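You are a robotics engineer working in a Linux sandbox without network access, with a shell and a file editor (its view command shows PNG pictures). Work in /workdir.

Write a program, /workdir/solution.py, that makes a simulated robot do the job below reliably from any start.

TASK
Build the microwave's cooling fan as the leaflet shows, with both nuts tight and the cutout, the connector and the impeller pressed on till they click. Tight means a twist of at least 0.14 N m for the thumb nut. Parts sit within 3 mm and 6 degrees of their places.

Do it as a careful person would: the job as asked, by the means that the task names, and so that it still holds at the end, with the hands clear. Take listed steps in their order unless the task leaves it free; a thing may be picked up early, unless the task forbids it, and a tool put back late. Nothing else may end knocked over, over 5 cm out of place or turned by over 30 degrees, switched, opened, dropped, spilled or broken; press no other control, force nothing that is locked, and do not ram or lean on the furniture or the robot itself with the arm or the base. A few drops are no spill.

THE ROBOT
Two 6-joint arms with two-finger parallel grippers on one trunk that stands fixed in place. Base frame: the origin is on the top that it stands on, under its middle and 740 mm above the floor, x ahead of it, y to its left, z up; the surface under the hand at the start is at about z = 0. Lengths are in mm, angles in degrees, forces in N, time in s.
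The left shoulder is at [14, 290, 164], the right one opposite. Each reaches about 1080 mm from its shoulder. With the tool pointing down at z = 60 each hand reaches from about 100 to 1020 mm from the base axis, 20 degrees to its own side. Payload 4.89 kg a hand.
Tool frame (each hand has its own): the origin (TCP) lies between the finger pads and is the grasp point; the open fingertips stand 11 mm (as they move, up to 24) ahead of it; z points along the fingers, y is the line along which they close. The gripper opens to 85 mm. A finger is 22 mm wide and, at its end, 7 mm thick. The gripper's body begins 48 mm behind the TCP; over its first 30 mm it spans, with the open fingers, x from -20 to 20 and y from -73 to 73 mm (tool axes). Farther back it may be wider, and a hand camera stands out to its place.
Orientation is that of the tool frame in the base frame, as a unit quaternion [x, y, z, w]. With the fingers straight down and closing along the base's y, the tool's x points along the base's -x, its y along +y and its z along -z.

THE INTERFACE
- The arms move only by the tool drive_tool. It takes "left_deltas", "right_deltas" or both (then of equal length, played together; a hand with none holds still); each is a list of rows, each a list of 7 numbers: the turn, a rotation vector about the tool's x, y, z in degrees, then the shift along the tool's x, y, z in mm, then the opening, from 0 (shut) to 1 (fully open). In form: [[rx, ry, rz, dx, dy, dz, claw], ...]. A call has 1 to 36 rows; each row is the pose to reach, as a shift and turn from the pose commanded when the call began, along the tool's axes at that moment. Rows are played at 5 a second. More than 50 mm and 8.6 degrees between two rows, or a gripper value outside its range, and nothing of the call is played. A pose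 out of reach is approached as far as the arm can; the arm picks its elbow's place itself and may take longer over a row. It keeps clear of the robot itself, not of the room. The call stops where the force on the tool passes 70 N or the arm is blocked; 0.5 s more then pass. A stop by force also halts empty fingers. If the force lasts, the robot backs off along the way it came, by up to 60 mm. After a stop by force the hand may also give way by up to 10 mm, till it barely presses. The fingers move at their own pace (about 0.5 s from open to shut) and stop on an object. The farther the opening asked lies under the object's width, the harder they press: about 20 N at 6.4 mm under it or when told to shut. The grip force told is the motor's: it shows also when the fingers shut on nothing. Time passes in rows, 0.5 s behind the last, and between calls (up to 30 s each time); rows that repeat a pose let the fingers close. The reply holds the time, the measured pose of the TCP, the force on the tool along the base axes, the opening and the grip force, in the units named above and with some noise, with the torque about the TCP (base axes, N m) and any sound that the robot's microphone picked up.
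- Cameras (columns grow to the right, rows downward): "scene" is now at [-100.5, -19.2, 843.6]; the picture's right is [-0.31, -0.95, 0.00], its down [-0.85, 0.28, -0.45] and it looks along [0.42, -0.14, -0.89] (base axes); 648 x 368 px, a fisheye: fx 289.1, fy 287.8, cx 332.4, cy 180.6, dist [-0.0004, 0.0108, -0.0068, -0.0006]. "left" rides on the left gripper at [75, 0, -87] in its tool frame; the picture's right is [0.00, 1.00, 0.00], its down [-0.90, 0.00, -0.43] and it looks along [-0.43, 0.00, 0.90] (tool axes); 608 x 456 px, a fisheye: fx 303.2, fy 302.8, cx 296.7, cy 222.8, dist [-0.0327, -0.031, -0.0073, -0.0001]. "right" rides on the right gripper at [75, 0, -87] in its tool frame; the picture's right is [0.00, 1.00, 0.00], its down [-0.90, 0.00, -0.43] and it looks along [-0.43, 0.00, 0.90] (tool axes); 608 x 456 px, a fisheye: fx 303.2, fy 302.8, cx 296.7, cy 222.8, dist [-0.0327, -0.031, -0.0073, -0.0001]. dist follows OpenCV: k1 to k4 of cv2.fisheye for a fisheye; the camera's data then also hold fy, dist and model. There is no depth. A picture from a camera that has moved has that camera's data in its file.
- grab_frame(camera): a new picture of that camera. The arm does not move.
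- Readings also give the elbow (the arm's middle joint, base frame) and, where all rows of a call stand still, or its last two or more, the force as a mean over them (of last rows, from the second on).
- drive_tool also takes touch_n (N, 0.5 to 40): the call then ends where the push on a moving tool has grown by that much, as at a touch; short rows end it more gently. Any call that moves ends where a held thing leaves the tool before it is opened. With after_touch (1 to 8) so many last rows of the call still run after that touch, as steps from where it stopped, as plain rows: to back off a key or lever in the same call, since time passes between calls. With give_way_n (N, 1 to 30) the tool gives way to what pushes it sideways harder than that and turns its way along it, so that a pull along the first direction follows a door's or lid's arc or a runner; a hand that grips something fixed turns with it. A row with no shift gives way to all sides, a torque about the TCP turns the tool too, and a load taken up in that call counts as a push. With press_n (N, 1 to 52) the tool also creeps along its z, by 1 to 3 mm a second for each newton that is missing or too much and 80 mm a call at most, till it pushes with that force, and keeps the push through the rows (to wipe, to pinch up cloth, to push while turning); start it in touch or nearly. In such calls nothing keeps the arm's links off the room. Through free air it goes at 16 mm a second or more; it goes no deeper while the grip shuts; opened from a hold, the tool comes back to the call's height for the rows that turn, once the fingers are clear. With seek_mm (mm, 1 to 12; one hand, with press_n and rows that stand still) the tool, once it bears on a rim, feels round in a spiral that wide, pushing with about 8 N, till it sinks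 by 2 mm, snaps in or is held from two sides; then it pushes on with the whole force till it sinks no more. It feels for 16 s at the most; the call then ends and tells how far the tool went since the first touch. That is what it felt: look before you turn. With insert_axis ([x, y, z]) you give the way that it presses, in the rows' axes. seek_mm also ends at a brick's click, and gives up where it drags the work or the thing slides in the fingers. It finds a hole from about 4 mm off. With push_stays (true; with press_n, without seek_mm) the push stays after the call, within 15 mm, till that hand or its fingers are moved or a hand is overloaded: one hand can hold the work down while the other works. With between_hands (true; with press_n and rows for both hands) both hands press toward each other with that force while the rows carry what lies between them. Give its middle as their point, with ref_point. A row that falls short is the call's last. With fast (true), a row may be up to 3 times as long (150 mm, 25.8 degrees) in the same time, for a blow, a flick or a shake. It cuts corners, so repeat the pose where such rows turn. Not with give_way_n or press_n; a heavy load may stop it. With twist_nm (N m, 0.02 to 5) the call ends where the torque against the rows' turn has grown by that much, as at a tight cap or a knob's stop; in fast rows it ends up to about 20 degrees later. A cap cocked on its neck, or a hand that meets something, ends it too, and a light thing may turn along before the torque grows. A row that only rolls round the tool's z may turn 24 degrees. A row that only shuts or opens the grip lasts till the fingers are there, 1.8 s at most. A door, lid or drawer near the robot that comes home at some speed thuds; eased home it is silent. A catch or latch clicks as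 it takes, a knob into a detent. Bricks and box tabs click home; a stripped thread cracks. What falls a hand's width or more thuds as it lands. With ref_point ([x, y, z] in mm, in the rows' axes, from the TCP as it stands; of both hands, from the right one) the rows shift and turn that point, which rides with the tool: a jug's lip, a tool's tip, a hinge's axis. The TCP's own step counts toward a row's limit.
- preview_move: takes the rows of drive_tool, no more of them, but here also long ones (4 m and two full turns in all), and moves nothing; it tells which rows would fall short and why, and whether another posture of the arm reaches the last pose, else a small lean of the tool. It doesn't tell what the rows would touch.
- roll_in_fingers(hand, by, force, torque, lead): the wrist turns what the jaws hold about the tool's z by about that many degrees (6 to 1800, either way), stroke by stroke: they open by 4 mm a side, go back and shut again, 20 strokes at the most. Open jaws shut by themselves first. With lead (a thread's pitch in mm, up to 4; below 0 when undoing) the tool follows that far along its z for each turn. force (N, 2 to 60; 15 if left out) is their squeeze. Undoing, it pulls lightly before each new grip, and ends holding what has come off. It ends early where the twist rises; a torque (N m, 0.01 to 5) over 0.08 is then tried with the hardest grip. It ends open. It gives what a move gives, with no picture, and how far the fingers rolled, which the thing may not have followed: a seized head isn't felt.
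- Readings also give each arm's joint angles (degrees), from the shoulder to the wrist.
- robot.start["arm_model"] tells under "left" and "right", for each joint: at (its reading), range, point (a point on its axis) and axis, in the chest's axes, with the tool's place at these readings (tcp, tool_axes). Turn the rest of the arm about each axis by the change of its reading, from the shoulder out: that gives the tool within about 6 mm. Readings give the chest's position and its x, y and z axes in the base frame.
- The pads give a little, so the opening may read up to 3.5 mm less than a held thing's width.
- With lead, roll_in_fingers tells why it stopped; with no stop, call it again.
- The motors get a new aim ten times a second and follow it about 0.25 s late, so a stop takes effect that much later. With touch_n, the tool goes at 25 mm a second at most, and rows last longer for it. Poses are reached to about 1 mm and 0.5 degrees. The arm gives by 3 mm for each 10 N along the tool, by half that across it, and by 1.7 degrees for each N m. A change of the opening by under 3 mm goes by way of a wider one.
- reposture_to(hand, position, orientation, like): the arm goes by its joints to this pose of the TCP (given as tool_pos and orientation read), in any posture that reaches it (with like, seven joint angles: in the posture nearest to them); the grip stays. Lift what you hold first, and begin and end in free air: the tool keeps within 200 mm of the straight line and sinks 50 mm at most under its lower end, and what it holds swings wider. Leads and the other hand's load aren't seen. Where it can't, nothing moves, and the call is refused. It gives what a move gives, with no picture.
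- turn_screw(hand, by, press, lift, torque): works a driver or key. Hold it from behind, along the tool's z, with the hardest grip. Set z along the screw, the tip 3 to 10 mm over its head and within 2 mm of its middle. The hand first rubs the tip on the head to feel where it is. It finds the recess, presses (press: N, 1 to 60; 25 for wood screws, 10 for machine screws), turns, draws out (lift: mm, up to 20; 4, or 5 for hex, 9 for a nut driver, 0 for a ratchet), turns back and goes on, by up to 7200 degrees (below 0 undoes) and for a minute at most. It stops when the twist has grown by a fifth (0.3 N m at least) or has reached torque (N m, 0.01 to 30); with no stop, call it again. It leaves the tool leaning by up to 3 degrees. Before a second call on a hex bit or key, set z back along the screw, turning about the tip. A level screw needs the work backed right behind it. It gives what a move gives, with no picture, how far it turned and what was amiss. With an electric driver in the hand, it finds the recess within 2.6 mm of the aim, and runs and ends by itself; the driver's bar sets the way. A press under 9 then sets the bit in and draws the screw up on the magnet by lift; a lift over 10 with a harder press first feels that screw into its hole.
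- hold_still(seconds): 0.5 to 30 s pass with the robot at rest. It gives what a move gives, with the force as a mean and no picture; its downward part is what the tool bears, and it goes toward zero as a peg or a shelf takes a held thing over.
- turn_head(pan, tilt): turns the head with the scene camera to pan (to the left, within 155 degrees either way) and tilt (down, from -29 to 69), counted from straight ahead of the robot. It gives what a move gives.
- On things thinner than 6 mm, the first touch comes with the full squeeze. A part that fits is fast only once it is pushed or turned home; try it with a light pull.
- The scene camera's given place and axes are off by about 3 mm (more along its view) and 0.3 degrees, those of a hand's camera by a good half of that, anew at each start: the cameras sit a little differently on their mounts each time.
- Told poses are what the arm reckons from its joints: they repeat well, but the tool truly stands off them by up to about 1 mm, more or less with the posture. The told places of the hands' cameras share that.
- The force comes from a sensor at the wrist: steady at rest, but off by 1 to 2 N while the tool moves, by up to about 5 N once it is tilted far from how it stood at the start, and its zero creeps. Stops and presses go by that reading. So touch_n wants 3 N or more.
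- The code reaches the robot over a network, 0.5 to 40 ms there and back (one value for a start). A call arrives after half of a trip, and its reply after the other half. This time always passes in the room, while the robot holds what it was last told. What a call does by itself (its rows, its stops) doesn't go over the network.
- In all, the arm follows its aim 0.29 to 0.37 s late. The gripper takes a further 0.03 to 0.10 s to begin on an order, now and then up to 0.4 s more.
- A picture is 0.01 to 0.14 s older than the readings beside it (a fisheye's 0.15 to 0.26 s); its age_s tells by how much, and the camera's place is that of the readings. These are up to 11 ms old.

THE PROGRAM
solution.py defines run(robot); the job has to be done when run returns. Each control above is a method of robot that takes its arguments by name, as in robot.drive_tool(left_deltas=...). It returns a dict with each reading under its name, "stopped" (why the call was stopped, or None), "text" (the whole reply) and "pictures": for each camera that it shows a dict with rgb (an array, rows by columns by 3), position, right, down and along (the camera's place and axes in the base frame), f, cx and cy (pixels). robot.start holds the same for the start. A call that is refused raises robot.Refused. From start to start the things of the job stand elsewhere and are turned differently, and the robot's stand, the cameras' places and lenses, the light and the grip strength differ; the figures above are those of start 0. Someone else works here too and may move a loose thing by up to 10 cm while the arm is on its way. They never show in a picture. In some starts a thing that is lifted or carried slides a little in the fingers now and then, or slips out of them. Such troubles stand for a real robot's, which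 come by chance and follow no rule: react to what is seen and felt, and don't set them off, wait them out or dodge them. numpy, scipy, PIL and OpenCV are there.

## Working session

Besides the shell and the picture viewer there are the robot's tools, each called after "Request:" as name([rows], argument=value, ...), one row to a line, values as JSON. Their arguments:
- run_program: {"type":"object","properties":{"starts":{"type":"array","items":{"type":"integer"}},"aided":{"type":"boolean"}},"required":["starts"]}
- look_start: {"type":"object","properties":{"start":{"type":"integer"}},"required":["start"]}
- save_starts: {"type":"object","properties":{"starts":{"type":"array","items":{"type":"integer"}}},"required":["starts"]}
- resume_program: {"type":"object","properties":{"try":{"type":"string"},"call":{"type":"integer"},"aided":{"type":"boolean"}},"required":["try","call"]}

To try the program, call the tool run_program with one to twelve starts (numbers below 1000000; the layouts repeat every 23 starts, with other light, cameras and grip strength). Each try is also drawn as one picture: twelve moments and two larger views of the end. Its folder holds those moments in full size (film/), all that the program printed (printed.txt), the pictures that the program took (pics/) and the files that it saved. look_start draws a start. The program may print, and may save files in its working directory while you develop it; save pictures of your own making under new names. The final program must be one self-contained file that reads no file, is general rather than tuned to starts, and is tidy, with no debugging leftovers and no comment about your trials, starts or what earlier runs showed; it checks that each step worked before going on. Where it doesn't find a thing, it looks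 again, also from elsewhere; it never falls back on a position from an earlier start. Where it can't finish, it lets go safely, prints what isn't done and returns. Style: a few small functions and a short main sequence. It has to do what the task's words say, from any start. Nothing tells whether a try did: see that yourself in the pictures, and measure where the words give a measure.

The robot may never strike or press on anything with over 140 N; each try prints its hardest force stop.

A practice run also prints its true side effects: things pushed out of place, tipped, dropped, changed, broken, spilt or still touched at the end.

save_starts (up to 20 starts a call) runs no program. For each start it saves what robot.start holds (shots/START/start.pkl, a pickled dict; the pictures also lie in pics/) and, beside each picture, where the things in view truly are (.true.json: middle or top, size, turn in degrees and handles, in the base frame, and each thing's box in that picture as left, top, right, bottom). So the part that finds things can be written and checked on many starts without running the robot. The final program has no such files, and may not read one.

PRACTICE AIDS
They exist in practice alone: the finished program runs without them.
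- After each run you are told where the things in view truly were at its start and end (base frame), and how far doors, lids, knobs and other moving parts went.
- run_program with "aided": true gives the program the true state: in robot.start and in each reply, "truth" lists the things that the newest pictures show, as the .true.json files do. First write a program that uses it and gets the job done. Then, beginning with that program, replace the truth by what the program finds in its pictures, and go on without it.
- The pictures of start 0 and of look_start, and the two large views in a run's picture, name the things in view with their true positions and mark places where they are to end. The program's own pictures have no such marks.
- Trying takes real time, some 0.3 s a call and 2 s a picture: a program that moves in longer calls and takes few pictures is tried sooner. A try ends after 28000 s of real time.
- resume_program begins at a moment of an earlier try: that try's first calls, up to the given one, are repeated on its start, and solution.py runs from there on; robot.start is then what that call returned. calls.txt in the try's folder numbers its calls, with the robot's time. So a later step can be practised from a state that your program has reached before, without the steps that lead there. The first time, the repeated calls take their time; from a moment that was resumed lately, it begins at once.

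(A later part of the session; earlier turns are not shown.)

```bash
cd /workdir && cat src/c_parts.py src/d_find.py
```

```text
# ---------------------------------------------------------------- the fan's parts, each with its origin under its axis

PLATE_OUTLINE = np.vstack([circle(x, y, 8.2, 20, a, a + 90) for x, y, a in
                           ((57.8, 61.8, 0), (-69.8, 61.8, 90), (-69.8, -61.8, 180), (57.8, -61.8, 270))] + [[(66, 61.8, 20)]])
BASE = Shape(boxes=[(-86.8, 74.8, -84.6, 84.6, 0, 17.5), (34.4, 48.1, -15.8, 15.8, 20, 31)], lines=[PLATE_OUTLINE], step=3)
BRIDGE = Shape([(0, 0, 7.3, 12.5, 0, 8), (0, 30, 2.8, 8, 4, 8), (0, -30, 2.8, 8, 4, 8)],
               [(-7, 7, 10, 26.5, 4, 8), (-7, 7, -26.5, -10, 4, 8)])
BUSH = Shape([(0, 0, 2.6, 7, 0, 12)], step=1)
SPACER = Shape([(0, 0, 2.7, 6, 0, 12)], step=1)
STATOR = Shape(boxes=[(-22, 50, -38, 38, 0, 16), (25.3, 56.3, 22.4, 25, -8.5, 23.7), (25.3, 56.3, -25, -22.4, -8.5, 23.7),
                      (27, 54, -22.6, 22.6, -6, 23.7), (29.7, 52.5, 2.5, 20.5, 23.7, 28), (29.7, 52.5, -20.5, -2.5, 23.7, 28)],
               lines=[circle(0, 0, 15.7, 16), circle(0, 30, 2.85, 16), circle(0, -30, 2.85, 16),
                      oblong(31.8, 50.4, 4.6, 18.4, 28), oblong(31.8, 50.4, -18.4, -4.6, 28)], step=2)
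ROTOR = Shape([(0, 0, 0, 2.5, 0, 76), (0, 0, 0, 14.4, 17, 33.2), (0, 0, 0, 7.3, 33.2, 43)])
NUT = Shape([(0, 0, 2.6, 10, 7, 15), (0, 0, 0, 5, 0, 7)], step=1)
CUTOUT = Shape(boxes=[(-9, 9, -6.5, 6.5, 0, 17)], step=1)
CONNECTOR = Shape(boxes=[(-9, 9, -6.5, 6.5, 0, 17), (8.9, 16.2, -2, 2, 12, 16)], step=1)
BLADE = [r * unit(angle) + (0, 0, z) for r, angle, z in
         ((13, -28, 14.2), (46.5, -27.1, 14.3), (56.3, -13.6, 17.8), (56.3, 13.6, 24.8), (46.5, 27.1, 28.1), (13, 28, 28))]
IMPELLER = Shape([(0, 0, 0, 12.9, 12, 40), (0, 0, 0, 4.6, 0, 12)],
                 lines=[apply(pose(yaw=yaw), BLADE) for yaw in range(0, 360, 72)], step=2,
                 sheets=[np.linspace(*apply(pose(yaw=yaw), [a, b]), 12) for yaw in range(0, 360, 72) for k in (0, 1)
                         for a, b in np.linspace((BLADE[k], BLADE[5 - k]), (BLADE[k + 1], BLADE[4 - k]), 10 - 7 * k)])
LEGS = 66.6 * unit(np.array([180, 60, -60]))
SHROUD = Shape([(0, 0, 58.7, 61.5, 78, 104)] + [(x, y, 0, 6.5, 0, 104) for x, y, _ in LEGS], step=3)


FIXTURE = Shape([(0, y, 0, 2.5, 20, 83) for y in (30, -30)] + [(x, y, 0, 2.5, 20, 33) for x, y, _ in LEGS],
                [(-87, 75, -85, 85, 15, 20), (34, 48, -16, 16, 20, 31), (44, 75, -115, -85, 0, 21), (-13, 13, -107, 107, 4, 9)],
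                [oblong(-87, 75, -85, 85, z) for z in (0, 5, 10)], step=3)
LEAFLET = Shape(lines=[[(s / 2, -218, s * 0.866), (s / 2, 218, s * 0.866)] for s in range(0, 310, 6)], step=6)
POSTS = [Shape(lines=[circle(x, y, r, z) for z in range(0, 200, 5)], step=5)
         for x, y, r in ((60, 420, 76), (60, -420, 76), (0, 0, 55))]

THING, GREY, BLACK, GOLD, RED, WOOD = range(6)


def lying(shape, tilt=0, roll=0, z=0):
    """The shape rolled about its axis, tipped about y and laid on the height z."""
    T = pose(turn=(0, tilt, 0)) @ pose(yaw=roll)
    return shifted(T, z=z - apply(T, shape.points)[:, 2].min())


class Kind:
    """A sort of part: how many there are, its shape, the turn after which it looks the same (0 if it is round),
    the weights of its colours, its grips (the point that the fingertips reach down to, the tool's yaw, the width
    between the pads, a cost), the ways it may lie (tilt, roll, height), the turns that look much alike from
    afar, and its red spots."""

    def __init__(self, name, count, shape, period, colours, grips, rests=((0, 0, 0),), doubts=(0,), red=()):
        self.name, self.count, self.shape, self.period, self.colours = name, count, shape, period, colours
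        self.grips, self.doubts, self.red = grips, doubts, np.reshape(red, (-1, 3))
        self.rests = [lying(shape, *rest) for rest in rests]
        self.spins = [pose(yaw=yaw) for yaw in range(0, 360, period or 15)]
        self.large = shape.size > 90


bridge = Kind("bearing bridge", 2, BRIDGE, 180, {GREY: 1},
              [((0, 0, 1.8), 0, 76, 0)] + [((0, 0, 1.8), 90 + off, 25, 6 + abs(off) / 5) for off in (0, 25, -25)])
bush = Kind("bronze bush", 2, BUSH, 0, {THING: 0.6, GOLD: 0.7, RED: -0.3}, [((0, 0, 6.5), 0, 14, 0)])
spacer = Kind("nylon spacer", 4, SPACER, 0, {GREY: 1, GOLD: -1}, [((0, 0, 3), 0, 12, 0)])
stator = Kind("stator", 1, STATOR, 360, {THING: 0.7, GOLD: -1, WOOD: -0.3}, [((18, 0, 3), yaw, 76, 0) for yaw in (0, 180)],
              [(-10, 0, 0), (0, 0, 10)], (0, 90, 180, 270), [(x, y, 26) for x in (31, 41, 51) for y in (4, 19)])
rotor = Kind("rotor", 1, ROTOR, 0, {GREY: 1, BLACK: 0.5}, [((0, 0, 35.5), 0, 14.6, 0), ((0, 0, 46), 0, 5, 6)],
             [(0, 0, 0), (0, 0, 10), (90, 0, 0)])
nut = Kind("thumb nut", 2, NUT, 0, {THING: 0.7, GOLD: 0.4, RED: -1, BLACK: -0.5}, [((0, 0, 8.5), 0, 20, 0)])
connector = Kind("motor connector", 1, CONNECTOR, 360, {BLACK: 1.1, GREY: 0.8},
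                 [((0, 0, 7), yaw, 13, 0) for yaw in (0, 180)], doubts=(0, 90, 180, 270))
cutout = Kind("thermal cutout", 1, CUTOUT, 180, {THING: 0.4, RED: 1},
              [((0, 0, 7), 90, 18, 0), ((0, 0, 7), 0, 13, 5)], doubts=(0, 90))
impeller = Kind("impeller", 1, IMPELLER, 72, {GOLD: 1}, [((0, 0, 31), yaw, 26, 0) for yaw in (0, 24, 48)],
                [(0, 0, 0), (0, 0, 10)])
shroud = Kind("fan shroud", 1, SHROUD, 120, {BLACK: 1.2, GREY: 0.4},
              [(60.1 * unit(angle) + (0, 0, 95.5), angle + yaw, 2.5, abs(angle) / 10)
               for angle in (0, 15, -15, 30, -30) for yaw in (90, -90)], [(0, 0, 0), (78, 0, 0), (78, 60, 0)])
KINDS = [impeller, stator, shroud, bridge, rotor, cutout, nut, connector, bush, spacer]


class Part:
    """One part: its pose, how surely it was seen, the width by which it is held, and grasps that failed on it."""

    def __init__(self, kind, T, score=0.0, width=0.0):
        self.kind, self.T, self.score, self.width, self.failed = kind, T, score, width, []

    @property
    def cloud(self):
        return apply(self.T, self.kind.shape.cloud)

    @property
    def middle(self):
        return apply(self.T, self.kind.shape.middle)

    def failures(self, tool):
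        return sum(norm(turn_of(inv(T) @ tool)) < 20 for T in self.failed)


# ---------------------------------------------------------------- finding things by their colours

CELL = 2.5
TABLE = (-20, 700, -790, 660)


def colours(view):
    """For each pixel, how far it is of each colour, judged against the mat. What is not mat is THING."""
    shades = np.log(view.image + 8)
    pixels = np.stack(np.mgrid[:shades.shape[1]:6, :shades.shape[0]:6], -1).reshape(-1, 2)
    sample = read(shades, pixels[view.sees(pixels) & (view.rays(pixels)[:, 2] < -0.6)])
    green = 2 * sample[:, 1] - sample[:, 0] - sample[:, 2]
    red, light, blue = np.moveaxis(shades - np.median(sample[green > np.percentile(green, 90) - 0.1], 0), -1, 0)
    red, blue = red - light, blue - light

    def ramp(value, start, end):
        return np.clip((value - start) / (end - start), 0, 1)

    thing = np.maximum(ramp(red + blue, 0.04, 0.17), ramp(red, 0.08, 0.2))
    plain = thing * ramp(red - blue, 0.35, 0.15)
    black = plain * ramp(light, -0.25, -0.55)
    gold = ramp(blue, -0.2, -0.45) * thing
    ruby = ramp(red + blue, 0.35, 0.65)
    return np.dstack([thing, plain - black, black, gold, ruby, ramp(red, 0.2, 0.3) * (1 - ruby) * ramp(blue, -0.5, -0.35)])


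class Map:
    """The colours that several views show at the points of a grid over the table, level by level."""

    def __init__(self, views, window=TABLE):
        self.views, self.colours = views, [colours(view).astype(np.float32) for view in views]
        self.masks = [cv2.erode(view.free, np.ones((13, 13))) for view in views]
        x, y = np.mgrid[window[0]:window[1]:CELL, window[2]:window[3]:CELL]
        self.grid, self.allowed, self.levels = np.dstack([x, y, 0 * x]), np.ones(x.shape, bool), {}

    def hide(self, cloud):
        """Leaves out the pixels that this cloud covers."""
        for view, mask in zip(self.views, self.masks):
            spots = np.zeros_like(mask)
            pixels = view.pixels(cloud).astype(int)
            pixels = pixels[((pixels >= 0) & (pixels < mask.shape[::-1])).all(1)]
            spots[pixels[:, 1], pixels[:, 0]] = 1
            size = int(2400 / np.percentile(norm(cloud - view.camera[:3, 3], axis=1), 20)) | 1
            mask[cv2.dilate(spots, np.ones((size, size))) > 0] = 0
        self.levels = {}

    def level(self, z):
        """Each colour at this height, as a mean over the views that look down on it."""
        z = max(6 * round(z / 6), 6)
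        if z not in self.levels:
            total, weights = np.zeros((*self.allowed.shape, 6)), np.full(self.allowed.shape, 1e-3)
            for view, image, mask in zip(self.views, self.colours, self.masks):
                way = view.camera[:3, 3] - self.grid - (0, 0, z)
                steep = (way[..., 2] / norm(way, axis=2) - 0.5).clip(0)
                for box in ndimage.find_objects((steep > 0) * 1):
                    pixels = view.pixels(self.grid[box] + (0, 0, z))
                    weight = read(mask, pixels, cv2.INTER_NEAREST) * (steep[box] * 500 / way[0, 0, 2]) ** 2
                    total[box] += read(image, pixels) * weight[..., None]
                    weights[box] += weight
            level = np.moveaxis(total / weights[..., None], 2, 0).astype(np.float32)
            self.levels[z] = np.pad(level, ((0, 0), (100, 100), (100, 100)))
        return self.levels[z]

    def mean(self, points, weights):
        """For each cell: the weighted colours at the points, shifted to that cell, on average."""
        total = np.zeros(self.allowed.shape, np.float32)
        rows, columns = total.shape
        for x, y, z in points:
            i, j = 100 + round(x / CELL), 100 + round(y / CELL)
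            for colour, weight in weights.items():
                total += weight / len(points) * self.level(z)[colour, i:i + rows, j:j + columns]
        return total

    def search(self, cloud, weights, yaws, count, red=np.zeros((0, 3))):
        """The best places and yaws for a cloud of these colours with bare mat around it, as (score, pose)."""
        inside, outside = marks(cloud)
        scores = np.array([self.mean(apply(pose(yaw=yaw), inside), weights) + self.mean(apply(pose(yaw=yaw), red), {RED: 1})
                           - self.mean(apply(pose(yaw=yaw), outside), {THING: 0.3 if len(red) else 0.8}) for yaw in yaws])
        best, found = np.where(self.allowed, scores.max(0), -9), []
        for _ in range(count):
            cell = np.unravel_index(best.argmax(), best.shape)
            found.append((best[cell], pose(self.grid[cell], yaws[scores[:, cell[0], cell[1]].argmax()])))
            best[norm(self.grid - self.grid[cell], axis=2) < 15] = -9
        return found

    def patches(self, colour, height):
        """Points at this height over all cells of this colour."""
        return self.grid[self.mean([(0, 0, 6)], {colour: 1}) > 0.6] + (0, 0, height)


def spread_out(points, count):
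    """So many of the points, each as far as may be from the others."""
    picked, gaps = [], norm(points - points.mean(0), axis=1)
    for _ in range(count):
        picked.append(points[gaps.argmax()])
        gaps = np.minimum(gaps, norm(points - picked[-1], axis=1)) if len(picked) > 1 else norm(points - picked[0], axis=1)
    return np.array(picked)


def marks(cloud):
    """Some points a little within the cloud, and some a little beside it."""
    tree, flat = KDTree(cloud), KDTree(cloud[:, :2])
    inside = np.array([cloud[near].mean(0) for near in tree.query_ball_point(spread_out(cloud, 32), 8)])
    around = np.vstack([inside + 14 * unit(angle) for angle in range(0, 360, 30)])
    return inside, spread_out(around[flat.query(around[:, :2])[0] > 7], 32)


def nearest(views, T, count=3):
    """The views that show the pose best."""
    seeing = [view for view in views if view.sees(view.pixels(T[None, :3, 3]))[0]]
    return sorted(seeing, key=lambda view: norm(view.camera[:3, 3] - T[:3, 3]))[:count]


def settle(kind, T, views):
    """Fits a part that lies about in the pose T to the views; returns the pose and the share of edges met."""
    views = nearest(views, T)
    if not views:
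        return T, 0.0
    shape, scale = kind.shape, max(350 / norm(views[0].camera[:3, 3] - T[:3, 3]), 1)
    if kind.large or tilt_of(T) > 45:
        return fit(shape, T, views, (5, 5, 5, 6, 6, 6), (*scale * np.array((10, 8, 6, 4, 3)), 2, 1.5), pivot=pose(shape.middle))
    turn = 10 * bool(kind.period)
    T, share = fit(shape, T, views, (4, 4, 1, 0, 0, turn), (4 * scale, 3 * scale, 3, 2))
    if abs(T[2, 3]) < 4:
        return fit(shape, shifted(T, z=-T[2, 3]), views, (3, 3, 0, 0, 0, turn), (3, 2, 1.5))
    return T, share


def best_fit(kind, T, views):
    """Settles the part from each of the turns that colour alone does not tell apart."""
    middle = pose(apply(T, kind.shape.middle))
    turns = kind.doubts if tilt_of(T) < 45 else (0, 180)
    return max((settle(kind, middle @ pose(yaw=yaw) @ inv(middle) @ T, views) for yaw in turns), key=lambda pair: pair[1])


def candidates(kind, chart, count):
    """Parts of this kind that the chart may show, the likeliest first."""
    guesses, found = [], []
    for rest in kind.rests:
        period = kind.period if tilt_of(rest) < 45 else 360
        yaws = np.arange(0, period or 1, np.clip(600 / kind.shape.size, 6, 20))
        guesses += [(score, T @ rest) for score, T in
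                    chart.search(apply(rest, kind.shape.cloud), kind.colours, yaws, count, apply(rest, kind.red))]
    for score, T in sorted(guesses, key=lambda guess: -guess[0])[:count + len(kind.rests) - 1]:
        if score > 0.15:
            T, share = best_fit(kind, T, chart.views)
            found.append(Part(kind, T, min(score, 0.7) + share))
    return sorted(found, key=lambda part: -part.score)


def identify(chart, wanted, fixture):
    """Finds the wanted parts ({kind: how many}) in the chart, the large ones first."""
    found = []
    for kinds in ([impeller], [stator], [shroud], [bridge], [rotor], [cutout, nut, connector, bush, spacer]):
        if shroud in kinds:
            chart.hide(fixture)
        seen = [part for kind in kinds if wanted[kind] for part in candidates(kind, chart, wanted[kind] + 3)]
        for part in sorted(seen, key=lambda part: -part.score):
            if (part.score > 0.8 and sum(other.kind is part.kind for other in found) < wanted[part.kind]
                    and all(norm(other.T[:3, 3] - part.T[:3, 3]) > 13 for other in found)):
                found.append(part)
                chart.hide(part.cloud)
    return found


def find_fixture(chart):
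    """The pose of the bolted base, with the share of its edges met."""
    guesses = chart.search(FIXTURE.cloud[FIXTURE.cloud[:, 2] < 25], {GREY: 1, BLACK: 1}, np.arange(-42, 43, 3), 2)
    return max((fit(BASE, T @ pose((x, y, 0)), nearest(chart.views, T), (6, 6, 0, 0, 0, 3), (5, 4, 3, 2, 1.5))
                for _, T in guesses for x, y in ((0, 0), (6, 6), (6, -6), (-6, 6), (-6, -6))), key=lambda pair: pair[1])


def find_leaflet(chart):
    """The pose of the leaflet's lower edge, which lies beyond the base."""
    cloud = LEAFLET.cloud[LEAFLET.cloud[:, 2] < 40]
    return max(chart.search(cloud, {THING: 1}, np.arange(-30, 31, 2), 40), key=lambda hit: hit[0] * (410 < hit[1][0, 3] < 610))[1]
```

```bash
cd /workdir && cat src/e_hand.py src/f_plan.py
```

```text
# ---------------------------------------------------------------- room to move

BODY = [(-42, 42, -42, 42, -190, -80), (40, 100, -28, 28, -120, -66), (-60, 60, -60, 60, -305, -180)]
MARGINS = (1, 2, 4, 8, 14)


def skin(box, step):
    """Points all over the faces of a box."""
    grid = np.stack(np.meshgrid(*(np.linspace(a, b, int((b - a) / step) + 2) for a, b in zip(box[::2], box[1::2]))), -1)
    return grid[((grid == box[::2]) | (grid == box[1::2])).any(-1)]


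@functools.lru_cache(None)
def hand_points(opening):
    """Points on the fingertips, and on the rest of the hand, in the tool frame."""
    boxes = gripper_boxes(opening)
    return (np.vstack([skin(box, 3.5) for box in boxes[:4]]),
            np.vstack([skin(box, 8) for box in boxes[4:]] + [skin(box, 14) for box in BODY]))


def placed(poses, points):
    """The points at each of the poses."""
    poses = np.array(poses)
    return points @ poses[:, :3, :3].transpose(0, 2, 1) + poses[:, None, :3, 3]


class Relief:
    """The heights of what stands on the table, in cells of 1 mm, grown sideways by each of the margins."""

    def __init__(self, clouds):
        heights = np.zeros((TABLE[1] - TABLE[0], TABLE[3] - TABLE[2]), np.float32)
        self.last = np.array(heights.shape) - 1
        for cloud in clouds:
            np.maximum.at(heights, self.cells(cloud), cloud[:, 2])
        self.grown = {}
        for margin, more in zip(MARGINS, np.diff(MARGINS, prepend=0)):
            disc = cv2.getStructuringElement(cv2.MORPH_ELLIPSE, (2 * more + 1,) * 2)
            heights = self.grown[margin] = cv2.dilate(heights, disc)

    def cells(self, points):
        return tuple(np.rint(points[..., k] - TABLE[2 * k]).astype(int).clip(0, self.last[k]) for k in (0, 1))

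    def depth(self, points, margin, floor=0):
        """How deep the points lie under the relief at the worst."""
        return (np.maximum(self.grown[margin][self.cells(points)], floor) - points[..., 2]).max(-1)

    def room(self, tools, opening):
        """For each tool pose: the widest margin that the hand keeps there, or 0 if it does not fit."""
        tips, rest = (placed(tools, points) for points in hand_points(round(opening)))
        return np.max([margin * ((self.depth(tips, margin) < -0.4) & (self.depth(rest, wider) < -4))
                       for margin, wider in zip(MARGINS, (4, 8, 14, 14))], 0)


# ---------------------------------------------------------------- the hands

OFFSET = 133.3  # how far the wrist stands to the side of the plane in which an arm folds
WRIST = (0, 0, -242)  # the wrist's centre in the tool frame
SHOULDER = np.array([(x, y, 160 - np.sqrt(62 ** 2 - x * x)) for x in range(-60, 61, 8) for y in range(80, 205, 8)])


class Trouble(Exception):
    """A step did not work out."""


def line(A, B, step=42.0):
    """Poses from A to B along a straight line, no farther apart than a row may be."""
    shift, turn = B[:3, 3] - A[:3, 3], turn_of(inv(A) @ B)
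    count = int(max(norm(shift) / step, norm(turn) / 8.2)) + 1
    return [shifted(A @ pose(turn=turn * k / count), *(shift * k / count)) for k in range(1, count + 1)]


def through(poses, step=48.0):
    return [T for A, B in zip(poses, poses[1:]) for T in line(A, B, step)]


class Hand:
    """One arm with its gripper and its camera. The pose of its load is kept in the tool frame."""

    def __init__(self, robot, name):
        self.robot, self.name = robot, name
        self.side = 1 if name == "left" else -1
        self.foot = np.array(robot.start["arm_model"][name]["point"][0][:2])
        self.home = self.tool_at([35 * self.side, 560, 640, 0, 0, 0, 0])
        self.mount = np.eye(4)
        self.base = self.load = None
        self.clicked = False
        self.note(robot.start)
        self.aim = self.opening

    def note(self, reply):
        turn = Rotation.from_quat(reply[self.name + "_orientation"]).as_rotvec(degrees=True)
        self.tool = pose(reply[self.name + "_tool_pos"], turn=turn)
        self.opening = reply[self.name + "_opening"]
        self.clicked |= any(sound in str(reply.get("heard")) for sound in ("snap", "click"))
        return reply

    def rows(self, poses):
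        deltas = [inv(self.tool) @ T for T in poses]
        claw = np.clip(self.aim / 85, 0, 1)
        return {self.name + "_deltas": [[*map(float, (*turn_of(D), *D[:3, 3], claw))] for D in deltas]}

    def drive(self, poses, opening=None, **options):
        """Plays the poses; tells whether the hand got through them all."""
        self.aim = self.aim if opening is None else opening
        for k in range(0, len(poses), 36):
            reply = self.note(self.robot.drive_tool(**self.rows(poses[k:k + 36]), **options))
            if reply["stopped"] or "out of reach" in reply["text"]:
                return False
        return True

    def move(self, goal, step=42.0, **options):
        return self.drive(line(self.tool, goal, step), **options)

    def grip(self, opening):
        self.drive([self.tool] * 2, opening)

    def press(self, force, **options):
        """Pushes straight down, however the tool leans."""
        self.drive([self.tool] * 3, press_n=force, insert_axis=(-self.tool[2, :3]).tolist(), **options)

    def can_reach(self, poses):
        picked = poses[::-1][::len(poses) // 36 + 1][::-1]
        return "every row is in reach" in self.robot.preview_move(**self.rows(picked))["text"]

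    def look(self):
        time.sleep(0.35)
        reply = self.note(self.robot.grab_frame(camera=self.name))
        return View(reply["pictures"][self.name], self.mount, self.tool, self.opening)

    def stance(self, T):
        """A tool pose as the arm's heading, the wrist's reach and height, its roll, and the tool's lean."""
        x, y, z = apply(T, WRIST) - (*self.foot, 0)
        reach = np.sqrt(max(x * x + y * y - OFFSET ** 2, 1))
        heading = np.degrees(np.arctan2(y, x) + self.side * np.arctan2(OFFSET, reach))
        heading = wrap(heading - 30 * self.side) + 30 * self.side
        yaw = yaw_of(T)
        return np.array([heading, reach, z, wrap(yaw - heading), *turn_of(pose(yaw=-yaw) @ T @ DOWN)])

    def tool_at(self, stance):
        heading, reach, z, roll, *lean = stance
        wrist = (*self.foot, z) + reach * unit(heading) + OFFSET * unit(heading - 90 * self.side)
        return pose(wrist, heading + roll) @ pose(turn=lean) @ DOWN @ inv(pose(WRIST))

    def sweep(self, A, B):
        """Poses from A to B that swing round the arm's foot and keep the wrist off its stops."""
        a, b = self.stance(A), self.stance(B)
        fine = [self.tool_at(a + f * (b - a)) for f in np.linspace(0, 1, 9)]
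        steps = [inv(P) @ Q for P, Q in zip(fine, fine[1:])]
        count = int(8 * max(max(norm(D[:3, 3]) / 40, norm(turn_of(D)) / 7.8) for D in steps)) + 1
        return [self.tool_at(a + k / count * (b - a)) for k in range(count + 1)]

    def shoulder_clears(self, heading, relief):
        """Whether the shoulder's housing passes over everything as the arm turns to this heading."""
        turns = [pose((*self.foot, 0), yaw) for yaw in np.linspace(0, heading, 6)]
        return relief.depth(placed(turns, SHOULDER * (1, -self.side, 1)), 4).max() < 0

    def lifts(self, poses, relief):
        """How far each pose has to be raised for the hand and its load to pass well over everything."""
        points = [*hand_points(round(max(self.aim, self.opening)))] + ([self.load.cloud] if self.load else [])
        return (relief.depth(placed(poses, np.vstack(points)), 14, floor=20) + 18).clip(0)

    def route(self, start, goal, relief):
        """Poses that rise from the start, swing over the goal and sink to it."""
        path = self.sweep(start, goal)
        lifts = ndimage.maximum_filter1d(self.lifts(path, relief), 3)
        return through([start] + [shifted(T, z=lift) for T, lift in zip(path, lifts)] + [goal])

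    def travel(self, goal, relief):
        arrived = self.drive(self.route(self.tool, goal, relief))
        self.check_load()
        if not arrived:
            raise Trouble(f"the {self.name} arm did not get through")

    def look_from(self, goal, relief):
        self.travel(shifted(goal, z=self.lifts([goal], relief)[0]), relief)
        return self.look()

    def check_load(self):
        if self.load and self.opening < 0.55 * self.load.width:
            lost, self.load = self.load, None
            raise Lost(Part(lost.kind, self.tool @ lost.T), "has slipped from the fingers")

    def let_go(self, width):
        """Opens the fingers a little wider than this and draws them up."""
        self.grip(min(width + 7, 85))
        self.load = None
        self.drive(line(self.tool, shifted(self.tool, z=20), 7))


class Lost(Trouble):
    """A part is no longer where it was thought to be."""

    def __init__(self, part, what):
        super().__init__(f"a {part.kind.name} {what}")
        self.part = part


# ---------------------------------------------------------------- choosing a grasp

Plan = collections.namedtuple("Plan", "cost hand part hold width opening pick seat")


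def grasp(point, yaw, width, lean):
    """The tool's pose in the part's frame. A leaning finger takes the part with its lower corner."""
    aside = 7 * np.clip(lean / 30, -1, 1)
    lift = (11 - abs(aside)) * abs(np.sin(np.radians(lean)))
    return (shifted(pose(point, yaw), z=lift) @ pose(turn=(0, lean, 0)) @ pose((-aside, 0, 0))
            @ DOWN @ pose((0, 0, -fingertip(width))))


def rated(hand, places, hold, opening, relief):
    """Those of a part's poses at which the hand can hold it so, the best first: cost, the wrist's turn, pose."""
    stances = [(T, hand.stance(T @ hold)) for T in places if (T @ hold)[2, 2] < -0.45]
    stances = [(T, stance) for T, stance in stances if 200 < stance[1] < 800 and abs(stance[3]) < 160]
    rooms = relief.room([T @ hold for T, _ in stances], opening) if stances else []
    good = [(16 / room + abs(roll) / 100 + norm(lean) / 5 + max(reach - 450, 0) / 50 + max(250 - reach, 0) / 10, heading + roll, T)
            for room, (T, (heading, reach, _, roll, *lean)) in zip(rooms, stances)
            if room and hand.shoulder_clears(heading, relief)]
    return sorted(good, key=lambda entry: entry[0])


def plans(hand, part, seats, relief, leans):
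    """Ways for the hand to take the part and to set it on one of the seats, as far as the relief leaves room."""
    found, spins = [], part.kind.spins
    for (point, yaw, width, cost), lean in itertools.product(part.kind.grips, leans):
        hold = grasp(point, yaw, width, lean)
        picks = [(price + extra + 15 * part.failures(T @ hold), turn, T @ hold, min(width + spare, 85))
                 for spare, extra in ((13, 0), (6, 6))
                 for price, turn, T in rated(hand, [part.T @ spin for spin in spins], hold, min(width + spare, 85), relief)[:6]]
        puts = rated(hand, [seat @ spin for seat in seats for spin in spins], hold, width + 7, relief) if picks else []
        for price, turn, pick, opening in picks if puts else []:
            more, seat = min(((more + abs(end - turn) / 90, T) for more, end, T in puts), key=lambda pair: pair[0])
            found.append(Plan(cost + price + more, hand, part, hold, width, opening, pick, seat))
    return found


def feasible(plan, relief):
    """Whether the arm can follow the plan, with some reach to spare."""
    hand, put = plan.hand, plan.seat @ plan.hold
    inward = (*hand.foot, 0) - plan.pick[:3, 3] * (1, 1, 0)
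    spare = shifted(plan.pick, *(8 * inward / norm(inward) - (0, 0, 2)))
    high = shifted(plan.pick, z=110)
    return hand.can_reach(hand.route(hand.tool, high, relief)[::2] + [high, plan.pick, spare]
                          + hand.route(plan.pick, put, relief)[::2] + [put])
```

```bash
cd /workdir && cat src/g_bench.py src/h_work.py
```

```text
# ---------------------------------------------------------------- what is known of the table

# Places from which the left hand surveys the table (x, y, z, yaw); the right hand's are their mirror images.
SURVEYS = [[(330, 590, 280, 100), (420, 400, 260, 0), (420, 110, 260, 0), (220, 110, 260, 10), (270, 240, 260, 100)],
           [(330, 600, 300, 20), (400, 300, 260, 90), (400, 40, 260, 90), (210, 70, 260, 90), (290, 280, 260, -20)]]


class Bench:
    """The hands, the base and the leaflet, the loose and the built parts, and whatever else lies about."""

    def __init__(self, robot):
        self.hands = [Hand(robot, "left"), Hand(robot, "right")]
        self.surveys = itertools.cycle(SURVEYS)
        self.base = self.leaflet = self.covered = None
        self.loose, self.built, self.fixed, self.clutter = [], [], [], []

    def relief(self, without=None, clutter=True):
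        parts = [part.cloud for part in self.loose + self.built if part is not without]
        return Relief(self.fixed + parts + self.clutter * clutter)

    def park(self, hand):
        if norm(hand.tool[:3, 3] - hand.home[:3, 3]) > 20:
            hand.travel(hand.home, self.relief())

    def use(self, hand):
        """Gets the other arm out of this hand's way."""
        self.park(self.hands[hand is self.hands[0]])
        return hand

    def views_from(self, hand, poses):
        self.use(hand).aim, relief = 85, self.relief()
        return [hand.look_from(T, relief) for T in poses]

    def survey(self):
        """Each hand's views of its half of the table, from other places than the last time."""
        places = next(self.surveys)
        return [self.views_from(hand, [pose((x, y * hand.side, z), yaw * hand.side) @ DOWN for x, y, z, yaw in places])
                for hand in self.hands]

    def calibrate(self, hand):
        """Looks at the base from four sides, to learn where it is and how the hand's camera sits."""
        x, y, _ = self.base[:3, 3]
        heading = hand.stance(pose((x, y, 0)) @ DOWN)[0]
        views = self.views_from(hand, [pose((x, y, z), heading + roll) @ DOWN
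                                       for roll, z in ((135, 165), (45, 185), (-45, 165), (-135, 185))])
        T, share = self.base, 0
        for spread, reaches in (((6, 6, 0, 0, 0, 2, 0, 0, 3, 0, 0, 0), (9, 7, 5, 4)),
                                ((3, 3, 0, 0, 0, 1, 2, 2, 2, 0.25, 0.25, 0.25), (4, 3, 2, 2, 1.5, 1.5))):
            T, share = fit(BASE, T, views, spread, reaches)
        hand.base, hand.mount = T, inv(views[0].told) @ views[0].camera
        return share > 0.45

    def get_ready(self):
        """Finds the base, the leaflet and the parts."""
        for _ in range(3):
            rounds = self.survey()
            chart = Map(sum(rounds, []))
            (self.base, share), self.leaflet = find_fixture(chart), find_leaflet(chart)
            self.fixed = [apply(self.base, FIXTURE.cloud), apply(self.leaflet, LEAFLET.cloud)]
            if share > 0.3 and all(self.calibrate(hand) for hand in self.hands[::-1]):
                self.base = self.hands[0].base
                self.fixed[0] = apply(self.base, FIXTURE.cloud)
                return self.take_stock(rounds)
        raise Trouble("the base was not found")

    def chart(self, views, window=TABLE):
        """A map of these views, without the things that are known to stand there."""
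        chart = Map(views, window)
        chart.allowed = apply(inv(self.leaflet), chart.grid)[..., 0] < 0
        chart.allowed |= abs(apply(inv(self.leaflet), chart.grid)[..., 1]) > 225
        chart.allowed &= chart.grid[..., 0] < 620
        for cloud in [self.fixed[1]] + [post.cloud for post in POSTS] + [part.cloud for part in self.built + self.loose]:
            chart.hide(cloud)
        return chart

    def missing(self):
        known = collections.Counter(part.kind for part in self.loose + self.built)
        return {kind: kind.count - known[kind] for kind in KINDS}

    def take_stock(self, rounds):
        """Finds all loose parts anew in the views of a survey."""
        for hand, views in zip(self.hands, rounds):
            for view in views:
                view.camera = view.told @ hand.mount
        self.loose = []
        chart = self.chart(sum(rounds, []))
        self.covered = chart.patches(THING, 0)
        self.loose = identify(chart, self.missing(), self.fixed[0])
        self.clutter = [chart.patches(THING, 5), chart.patches(WOOD, 11)]

    def search_near(self, point):
        """Looks round this point for the parts that are missing."""
        hand = self.hands[int(point[1] < 0)]
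        heading, reach, *_ = hand.stance(pose(point) @ DOWN)
        poses = [hand.tool_at([heading, np.clip(reach, 260, 420), 480, roll, 0, 0, 0]) for roll in (70, 0, -70)]
        chart = self.chart(self.views_from(hand, poses), np.repeat(point[:2], 2) + (-180, 180, -180, 180))
        self.loose += identify(chart, self.missing(), self.fixed[0])

    def free_seats(self, part):
        """Poses in which the part could rest on bare mat, well within reach and not far from where it is."""
        spots = np.mgrid[220:461:20, -360:361:20, :1].reshape(3, -1).T
        taken = np.vstack([self.covered, *self.fixed] + [other.cloud for other in self.loose])
        gaps = KDTree(taken[:, :2]).query(spots[:, :2])[0] - part.kind.shape.size / 2
        reaches = norm(abs(spots[:, :2]) - self.hands[0].foot, axis=1)
        costs = 10 * (55 - gaps).clip(0) + 5 * (310 - reaches).clip(0) + norm(spots - part.middle, axis=1)
        yaws = range(0, part.kind.period or 1, 30)
        return [pose(spots[costs.argmin()], yaw) @ part.kind.rests[0] @ pose(-part.kind.shape.middle * (1, 1, 0)) for yaw in yaws]


# ---------------------------------------------------------------- taking a part

ANY_LEAN = (0, 15, -15, 30, -30, 45, -45)


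def choose(bench, parts, seats, leans):
    """The best plan for taking one of the parts to one of the seats that an arm can follow, if there is any."""
    for clutter in (True, False):
        reliefs = {part: bench.relief(part, clutter) for part in parts}
        options = [plan for part in parts for hand in bench.hands for plan in plans(hand, part, seats, reliefs[part], leans)]
        for plan in sorted(options, key=lambda plan: plan.cost)[:60]:
            bench.use(plan.hand).aim = plan.opening
            if feasible(plan, reliefs[plan.part]):
                return plan
    return None


def inspect(bench, plan):
    """Looks at the part twice on the way to it and corrects its pose; returns how that has changed."""
    hand, part, relief = plan.hand, plan.part, bench.relief()
    near = plan.pick @ pose((0, 0, -25))
    stance = hand.stance(shifted(near, z=hand.lifts([near], relief)[0] + 45))
    stance[0] -= hand.side * np.degrees(55 / norm(near[:2, 3] - hand.foot))
    views = [hand.look_from(hand.tool_at(stance), relief), hand.look_from(near, relief)]
    T, _ = best_fit(part.kind, part.T, views)
    if share_met(part.kind.shape, T, views[1]) < 0.35:
        bench.loose.remove(part)
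        raise Lost(part, "is not where it was")
    change, part.T = T @ inv(part.T), T
    return change


def grab(bench, plan, pick):
    """Goes down over the part, shuts the fingers on it and lifts it a little."""
    hand, part, near = plan.hand, plan.part, pick @ pose((0, 0, -25))
    hand.move(shifted(near, z=max(hand.tool[2, 3] - near[2, 3], 0)))
    hand.drive(through([hand.tool, near, pick], 5), touch_n=6)
    if norm(hand.tool[:3, 3] - pick[:3, 3]) < 2.5:
        hand.grip(0)
        if abs(hand.opening - plan.width + 0.3) < min(2, plan.width / 2):
            hand.load = Part(part.kind, inv(hand.tool) @ part.T, width=plan.width)
            bench.loose.remove(part)
            hand.move(shifted(hand.tool, z=15), step=8)
            return hand.check_load()
        hand.grip(plan.opening)
    hand.move(near, step=8)
    part.failed.append(pick)
    raise Trouble(f"the fingers did not get hold of a {part.kind.name}")


def take(bench, parts, seats, leans=ANY_LEAN):
    """Picks up one of the parts so that it can go on one of the seats; returns the plan, or None if there is none."""
    for _ in range(3):
        plan = choose(bench, parts, seats, leans)
        if plan is None:
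            return None
        pick = inspect(bench, plan) @ plan.pick
        if norm(turn_of(inv(plan.pick) @ pick)) < 12 and bench.relief(plan.part, False).room([pick], plan.opening)[0]:
            grab(bench, plan, pick)
            return plan
    raise Trouble(f"no sure grasp was found for a {parts[0].kind.name}")


# ---------------------------------------------------------------- moving a part aside

def lower(hand, seat, below=3):
    """Lets the load down till it touches; returns how high it then stands over its seat."""
    hand.move(shifted(seat, z=-below) @ inv(hand.load.T), step=4, touch_n=5)
    hand.check_load()
    return height(hand, seat)


def height(hand, seat):
    return (inv(seat) @ hand.tool @ hand.load.T)[2, 3]


def set_down(bench, hand):
    """Sets the load down on a free spot."""
    load, relief = hand.load, bench.relief()
    seats = [seat @ spin for seat in bench.free_seats(Part(load.kind, hand.tool @ load.T)) for spin in load.kind.spins]
    for _, _, seat in rated(hand, seats, inv(load.T), load.width + 7, relief):
        if hand.can_reach(hand.route(hand.tool, seat @ inv(load.T), relief)):
            hand.travel(shifted(seat, z=15) @ inv(load.T), relief)
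            lower(hand, seat, 8)
            bench.loose.append(Part(load.kind, seat))
            return hand.let_go(load.width)
    raise Trouble(f"there is no free spot for a {load.kind.name}")


def move_aside(bench, part):
    """Moves the part to a free spot; tells whether that could be done."""
    plan = take(bench, [part], bench.free_seats(part))
    if plan:
        set_down(bench, plan.hand)
    return bool(plan)


def gap_between(part, cloud):
    return KDTree(cloud[:, :2]).query(part.cloud[:, :2])[0].min()


def make_way(bench, part):
    """Frees a part that cannot go straight to its seat: moves it aside, or else a neighbour."""
    if not any(move_aside(bench, other) for other in sorted(bench.loose, key=lambda other: gap_between(other, part.cloud))[:4]):
        raise Trouble(f"a {part.kind.name} cannot be reached")


def clear_base(bench):
    """Moves aside whatever lies where the fan is to stand."""
    site = apply(bench.base, np.vstack([STATOR.cloud, LEGS]))
    for part in [part for part in bench.loose if gap_between(part, site) < 8]:
        make_way(bench, part)


def search(bench, kind, round_):
    """Looks over the whole table for a missing part; if it stays missing, also under the large ones."""
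    bench.take_stock(bench.survey())
    lids = [part for part in bench.loose if part.kind in (stator, impeller)]
    if lids and not any(part.kind is kind for part in bench.loose):
        lid = lids[round_ % len(lids)]
        place = lid.middle
        if move_aside(bench, lid):
            bench.search_near(place)


# ---------------------------------------------------------------- fitting a part

def sight(bench, hand):
    """Measures the load and the base in one picture."""
    view, load = hand.look(), hand.load
    pivot = inv(load.T) @ pose((0, 0, fingertip(hand.opening) - 4))
    spread = (1.5, 1, 0.1, 0.5, 1, 2 * bool(load.kind.period))
    T, _ = fit(load.kind.shape, hand.tool @ load.T, [view], spread, pivot=pivot)
    load.T = inv(hand.tool) @ T
    covers = [(part.kind.shape, part.T) for part in bench.built + [Part(load.kind, T)] if part.kind.large]
    return fit(BASE, hand.base, [view], (1, 1, 0, 0, 0, 0.3), (3, 2, 1.5), covers)[0]


def insert(bench, hand, step, seat):
    """Carries the load over its seat (given in the base's frame) and lets it down, feeling for the way in."""
    hand.travel(shifted(hand.base @ seat, z=step.entry + 12) @ inv(hand.load.T), bench.relief())
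    for _ in range(3):
        goal = sight(bench, hand) @ seat
        above = min(height(hand, goal) - 6, step.entry + 4)
        for _ in range(2):
            hand.move(shifted(goal, z=above) @ inv(hand.load.T))
        if lower(hand, goal) > 2.5:
            hand.press(8, seek_mm=4)
            hand.check_load()
        if height(hand, goal) < 2.5:
            return
        hand.move(shifted(hand.tool, z=12), step=5)
    raise Trouble(f"{step.name} does not go on")


def click(hand):
    """Presses the load on till it clicks."""
    for force in (15, 22, 26):
        if not hand.clicked:
            hand.press(force)
    if not hand.clicked:
        raise Trouble(f"the {hand.load.kind.name} has not clicked")


def roll_to(hand, roll, opening, **options):
    """Rolls the tool about its own axis to this roll of the wrist; tells whether it got there."""
    turn = hand.stance(hand.tool)[3] - roll
    count = int(abs(turn) / 23.5) + 1
    return hand.drive([hand.tool] + [hand.tool @ pose(yaw=turn * k / count) for k in range(count + 1)], opening, **options)


def twist(hand, torque, by):
    """Tightens the nut between the fingers, which begin and end clear of the shaft; tells whether the torque was reached."""
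    roll = wrap(yaw_of(hand.base) + 125 - hand.stance(hand.tool)[0] - 40, 180) + 40
    roll_to(hand, roll, NUT_OPEN)
    reply = hand.note(hand.robot.roll_in_fingers(hand=hand.name, by=by, force=30, torque=torque))
    return "torque" in str(reply["stopped"])


NUT_OPEN, NUT_SHUT, PITCH = 27, 16.5, 0.8


def tighten(hand):
    """Runs the nut down its stud, stroke by stroke, and tightens it."""
    axis, turned = hand.tool @ hand.load.T, 0
    heading, level = hand.stance(hand.tool)[0], hand.tool[2, 3]
    for _ in range(16):
        start = hand.stance(hand.tool)[3]
        free = roll_to(hand, -150, NUT_SHUT, twist_nm=0.07)
        hand.check_load()
        turned += start - hand.stance(hand.tool)[3]
        if not free and turned > 1400 and (twist(hand, 0.17, 70) or twist(hand, 0.17, 70)):
            twist(hand, 0.22, 40)
            return
        roll_to(hand, 150, NUT_OPEN)
        hand.move(pose((*axis[:2, 3], level - min(PITCH * turned / 360, 5)), heading + 150) @ DOWN)
    raise Trouble("a thumb nut does not get tight")


def confirm(bench, hand, part):
    """Tells whether a picture shows the part on its seat."""
    view = hand.look()
    covers = [(other.kind.shape, other.T) for other in bench.built]
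    T, share = fit(part.kind.shape, part.T, [view], (1.5, 1.5, 0, 0, 0, 1), (4, 3, 2, 1.5), covers)
    return share > 0.0


# ---------------------------------------------------------------- the leaflet's steps

# Each step: its name, the part, its seat in the base's frame, the height over the seat at which the part
# meets its guide, and what makes it fast.
Step = collections.namedtuple("Step", "name kind seat entry fasten", defaults=[None])
STEPS = [Step("the lower bridge", bridge, (0, 0, 20), 63),
         Step("the lower bush", bush, (0, 0, 23), 5),
         Step("the lower left spacer", spacer, (0, 30, 28), 55),
         Step("the lower right spacer", spacer, (0, -30, 28), 55),
         Step("the stator", stator, (0, 0, 40), 43),
         Step("the rotor", rotor, (0, 0, 22), 18),
         Step("the upper left spacer", spacer, (0, 30, 56), 27),
         Step("the upper right spacer", spacer, (0, -30, 56), 27),
         Step("the upper bridge", bridge, (0, 0, 68), 30),
         Step("the upper bush", bush, (0, 0, 71), 27),
         Step("the left thumb nut", nut, (0, 30, 81), 2, tighten),
         Step("the right thumb nut", nut, (0, -30, 81), 2, tighten),
         Step("the connector", connector, (41, -11.5, 64), 4, click),
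         Step("the cutout", cutout, (41, 11.5, 64), 4, click),
         Step("the impeller", impeller, (0, 0, 86), 12, click),
         Step("the shroud", shroud, (0, 0, 20), 100)]


def attempt(bench, step, round_):
    """One go at a step, or at what has to be done first; tells whether the step is now done."""
    clear_base(bench)
    parts = [part for part in bench.loose if part.kind is step.kind]
    if not parts:
        return search(bench, step.kind, round_)
    plan = take(bench, parts, [bench.base @ pose(step.seat)], (0,) if step.fasten is tighten else ANY_LEAN)
    if plan is None:
        return make_way(bench, parts[round_ % len(parts)])
    hand, seat = plan.hand, inv(bench.base) @ plan.seat
    hand.clicked = False
    insert(bench, hand, step, seat)
    if step.fasten:
        step.fasten(hand)
    hand.let_go(plan.width)
    part = Part(step.kind, shifted(hand.base @ seat, z=-5 * (step.fasten is tighten)))
    if not confirm(bench, hand, part):
        raise Lost(part, "is not on its seat")
    bench.built.append(part)
    return True


def recover(bench, trouble):
    """Frees the hands and looks for a part that went astray."""
    print(f"{trouble}; trying again")
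    for hand in bench.hands:
        if hand.load:
            set_down(bench, hand)
    if isinstance(trouble, Lost):
        bench.search_near(trouble.part.middle)


def assemble(bench, step):
    trouble = None
    for round_ in range(10):
        try:
            if trouble:
                recover(bench, trouble)
            trouble = None
            if attempt(bench, step, round_):
                return
        except Trouble as new:
            trouble = new
    raise trouble or Trouble(f"no {step.kind.name} could be taken")


def withdraw(bench):
    """Sets down what is still held and takes the hands clear."""
    for hand in bench.hands:
        with contextlib.suppress(Trouble, hand.robot.Refused):
            if hand.load:
                set_down(bench, hand)
        with contextlib.suppress(Trouble, hand.robot.Refused):
            bench.park(hand)


def run(robot):
    bench, steps = Bench(robot), list(STEPS)
    try:
        bench.get_ready()
        while steps:
            assemble(bench, steps[0])
            print(f"{steps.pop(0).name} is on")
    except (Trouble, robot.Refused) as trouble:
        print(f"Stopped: {trouble}. Not done: {', '.join(step.name for step in steps)}.")
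    withdraw(bench)
```

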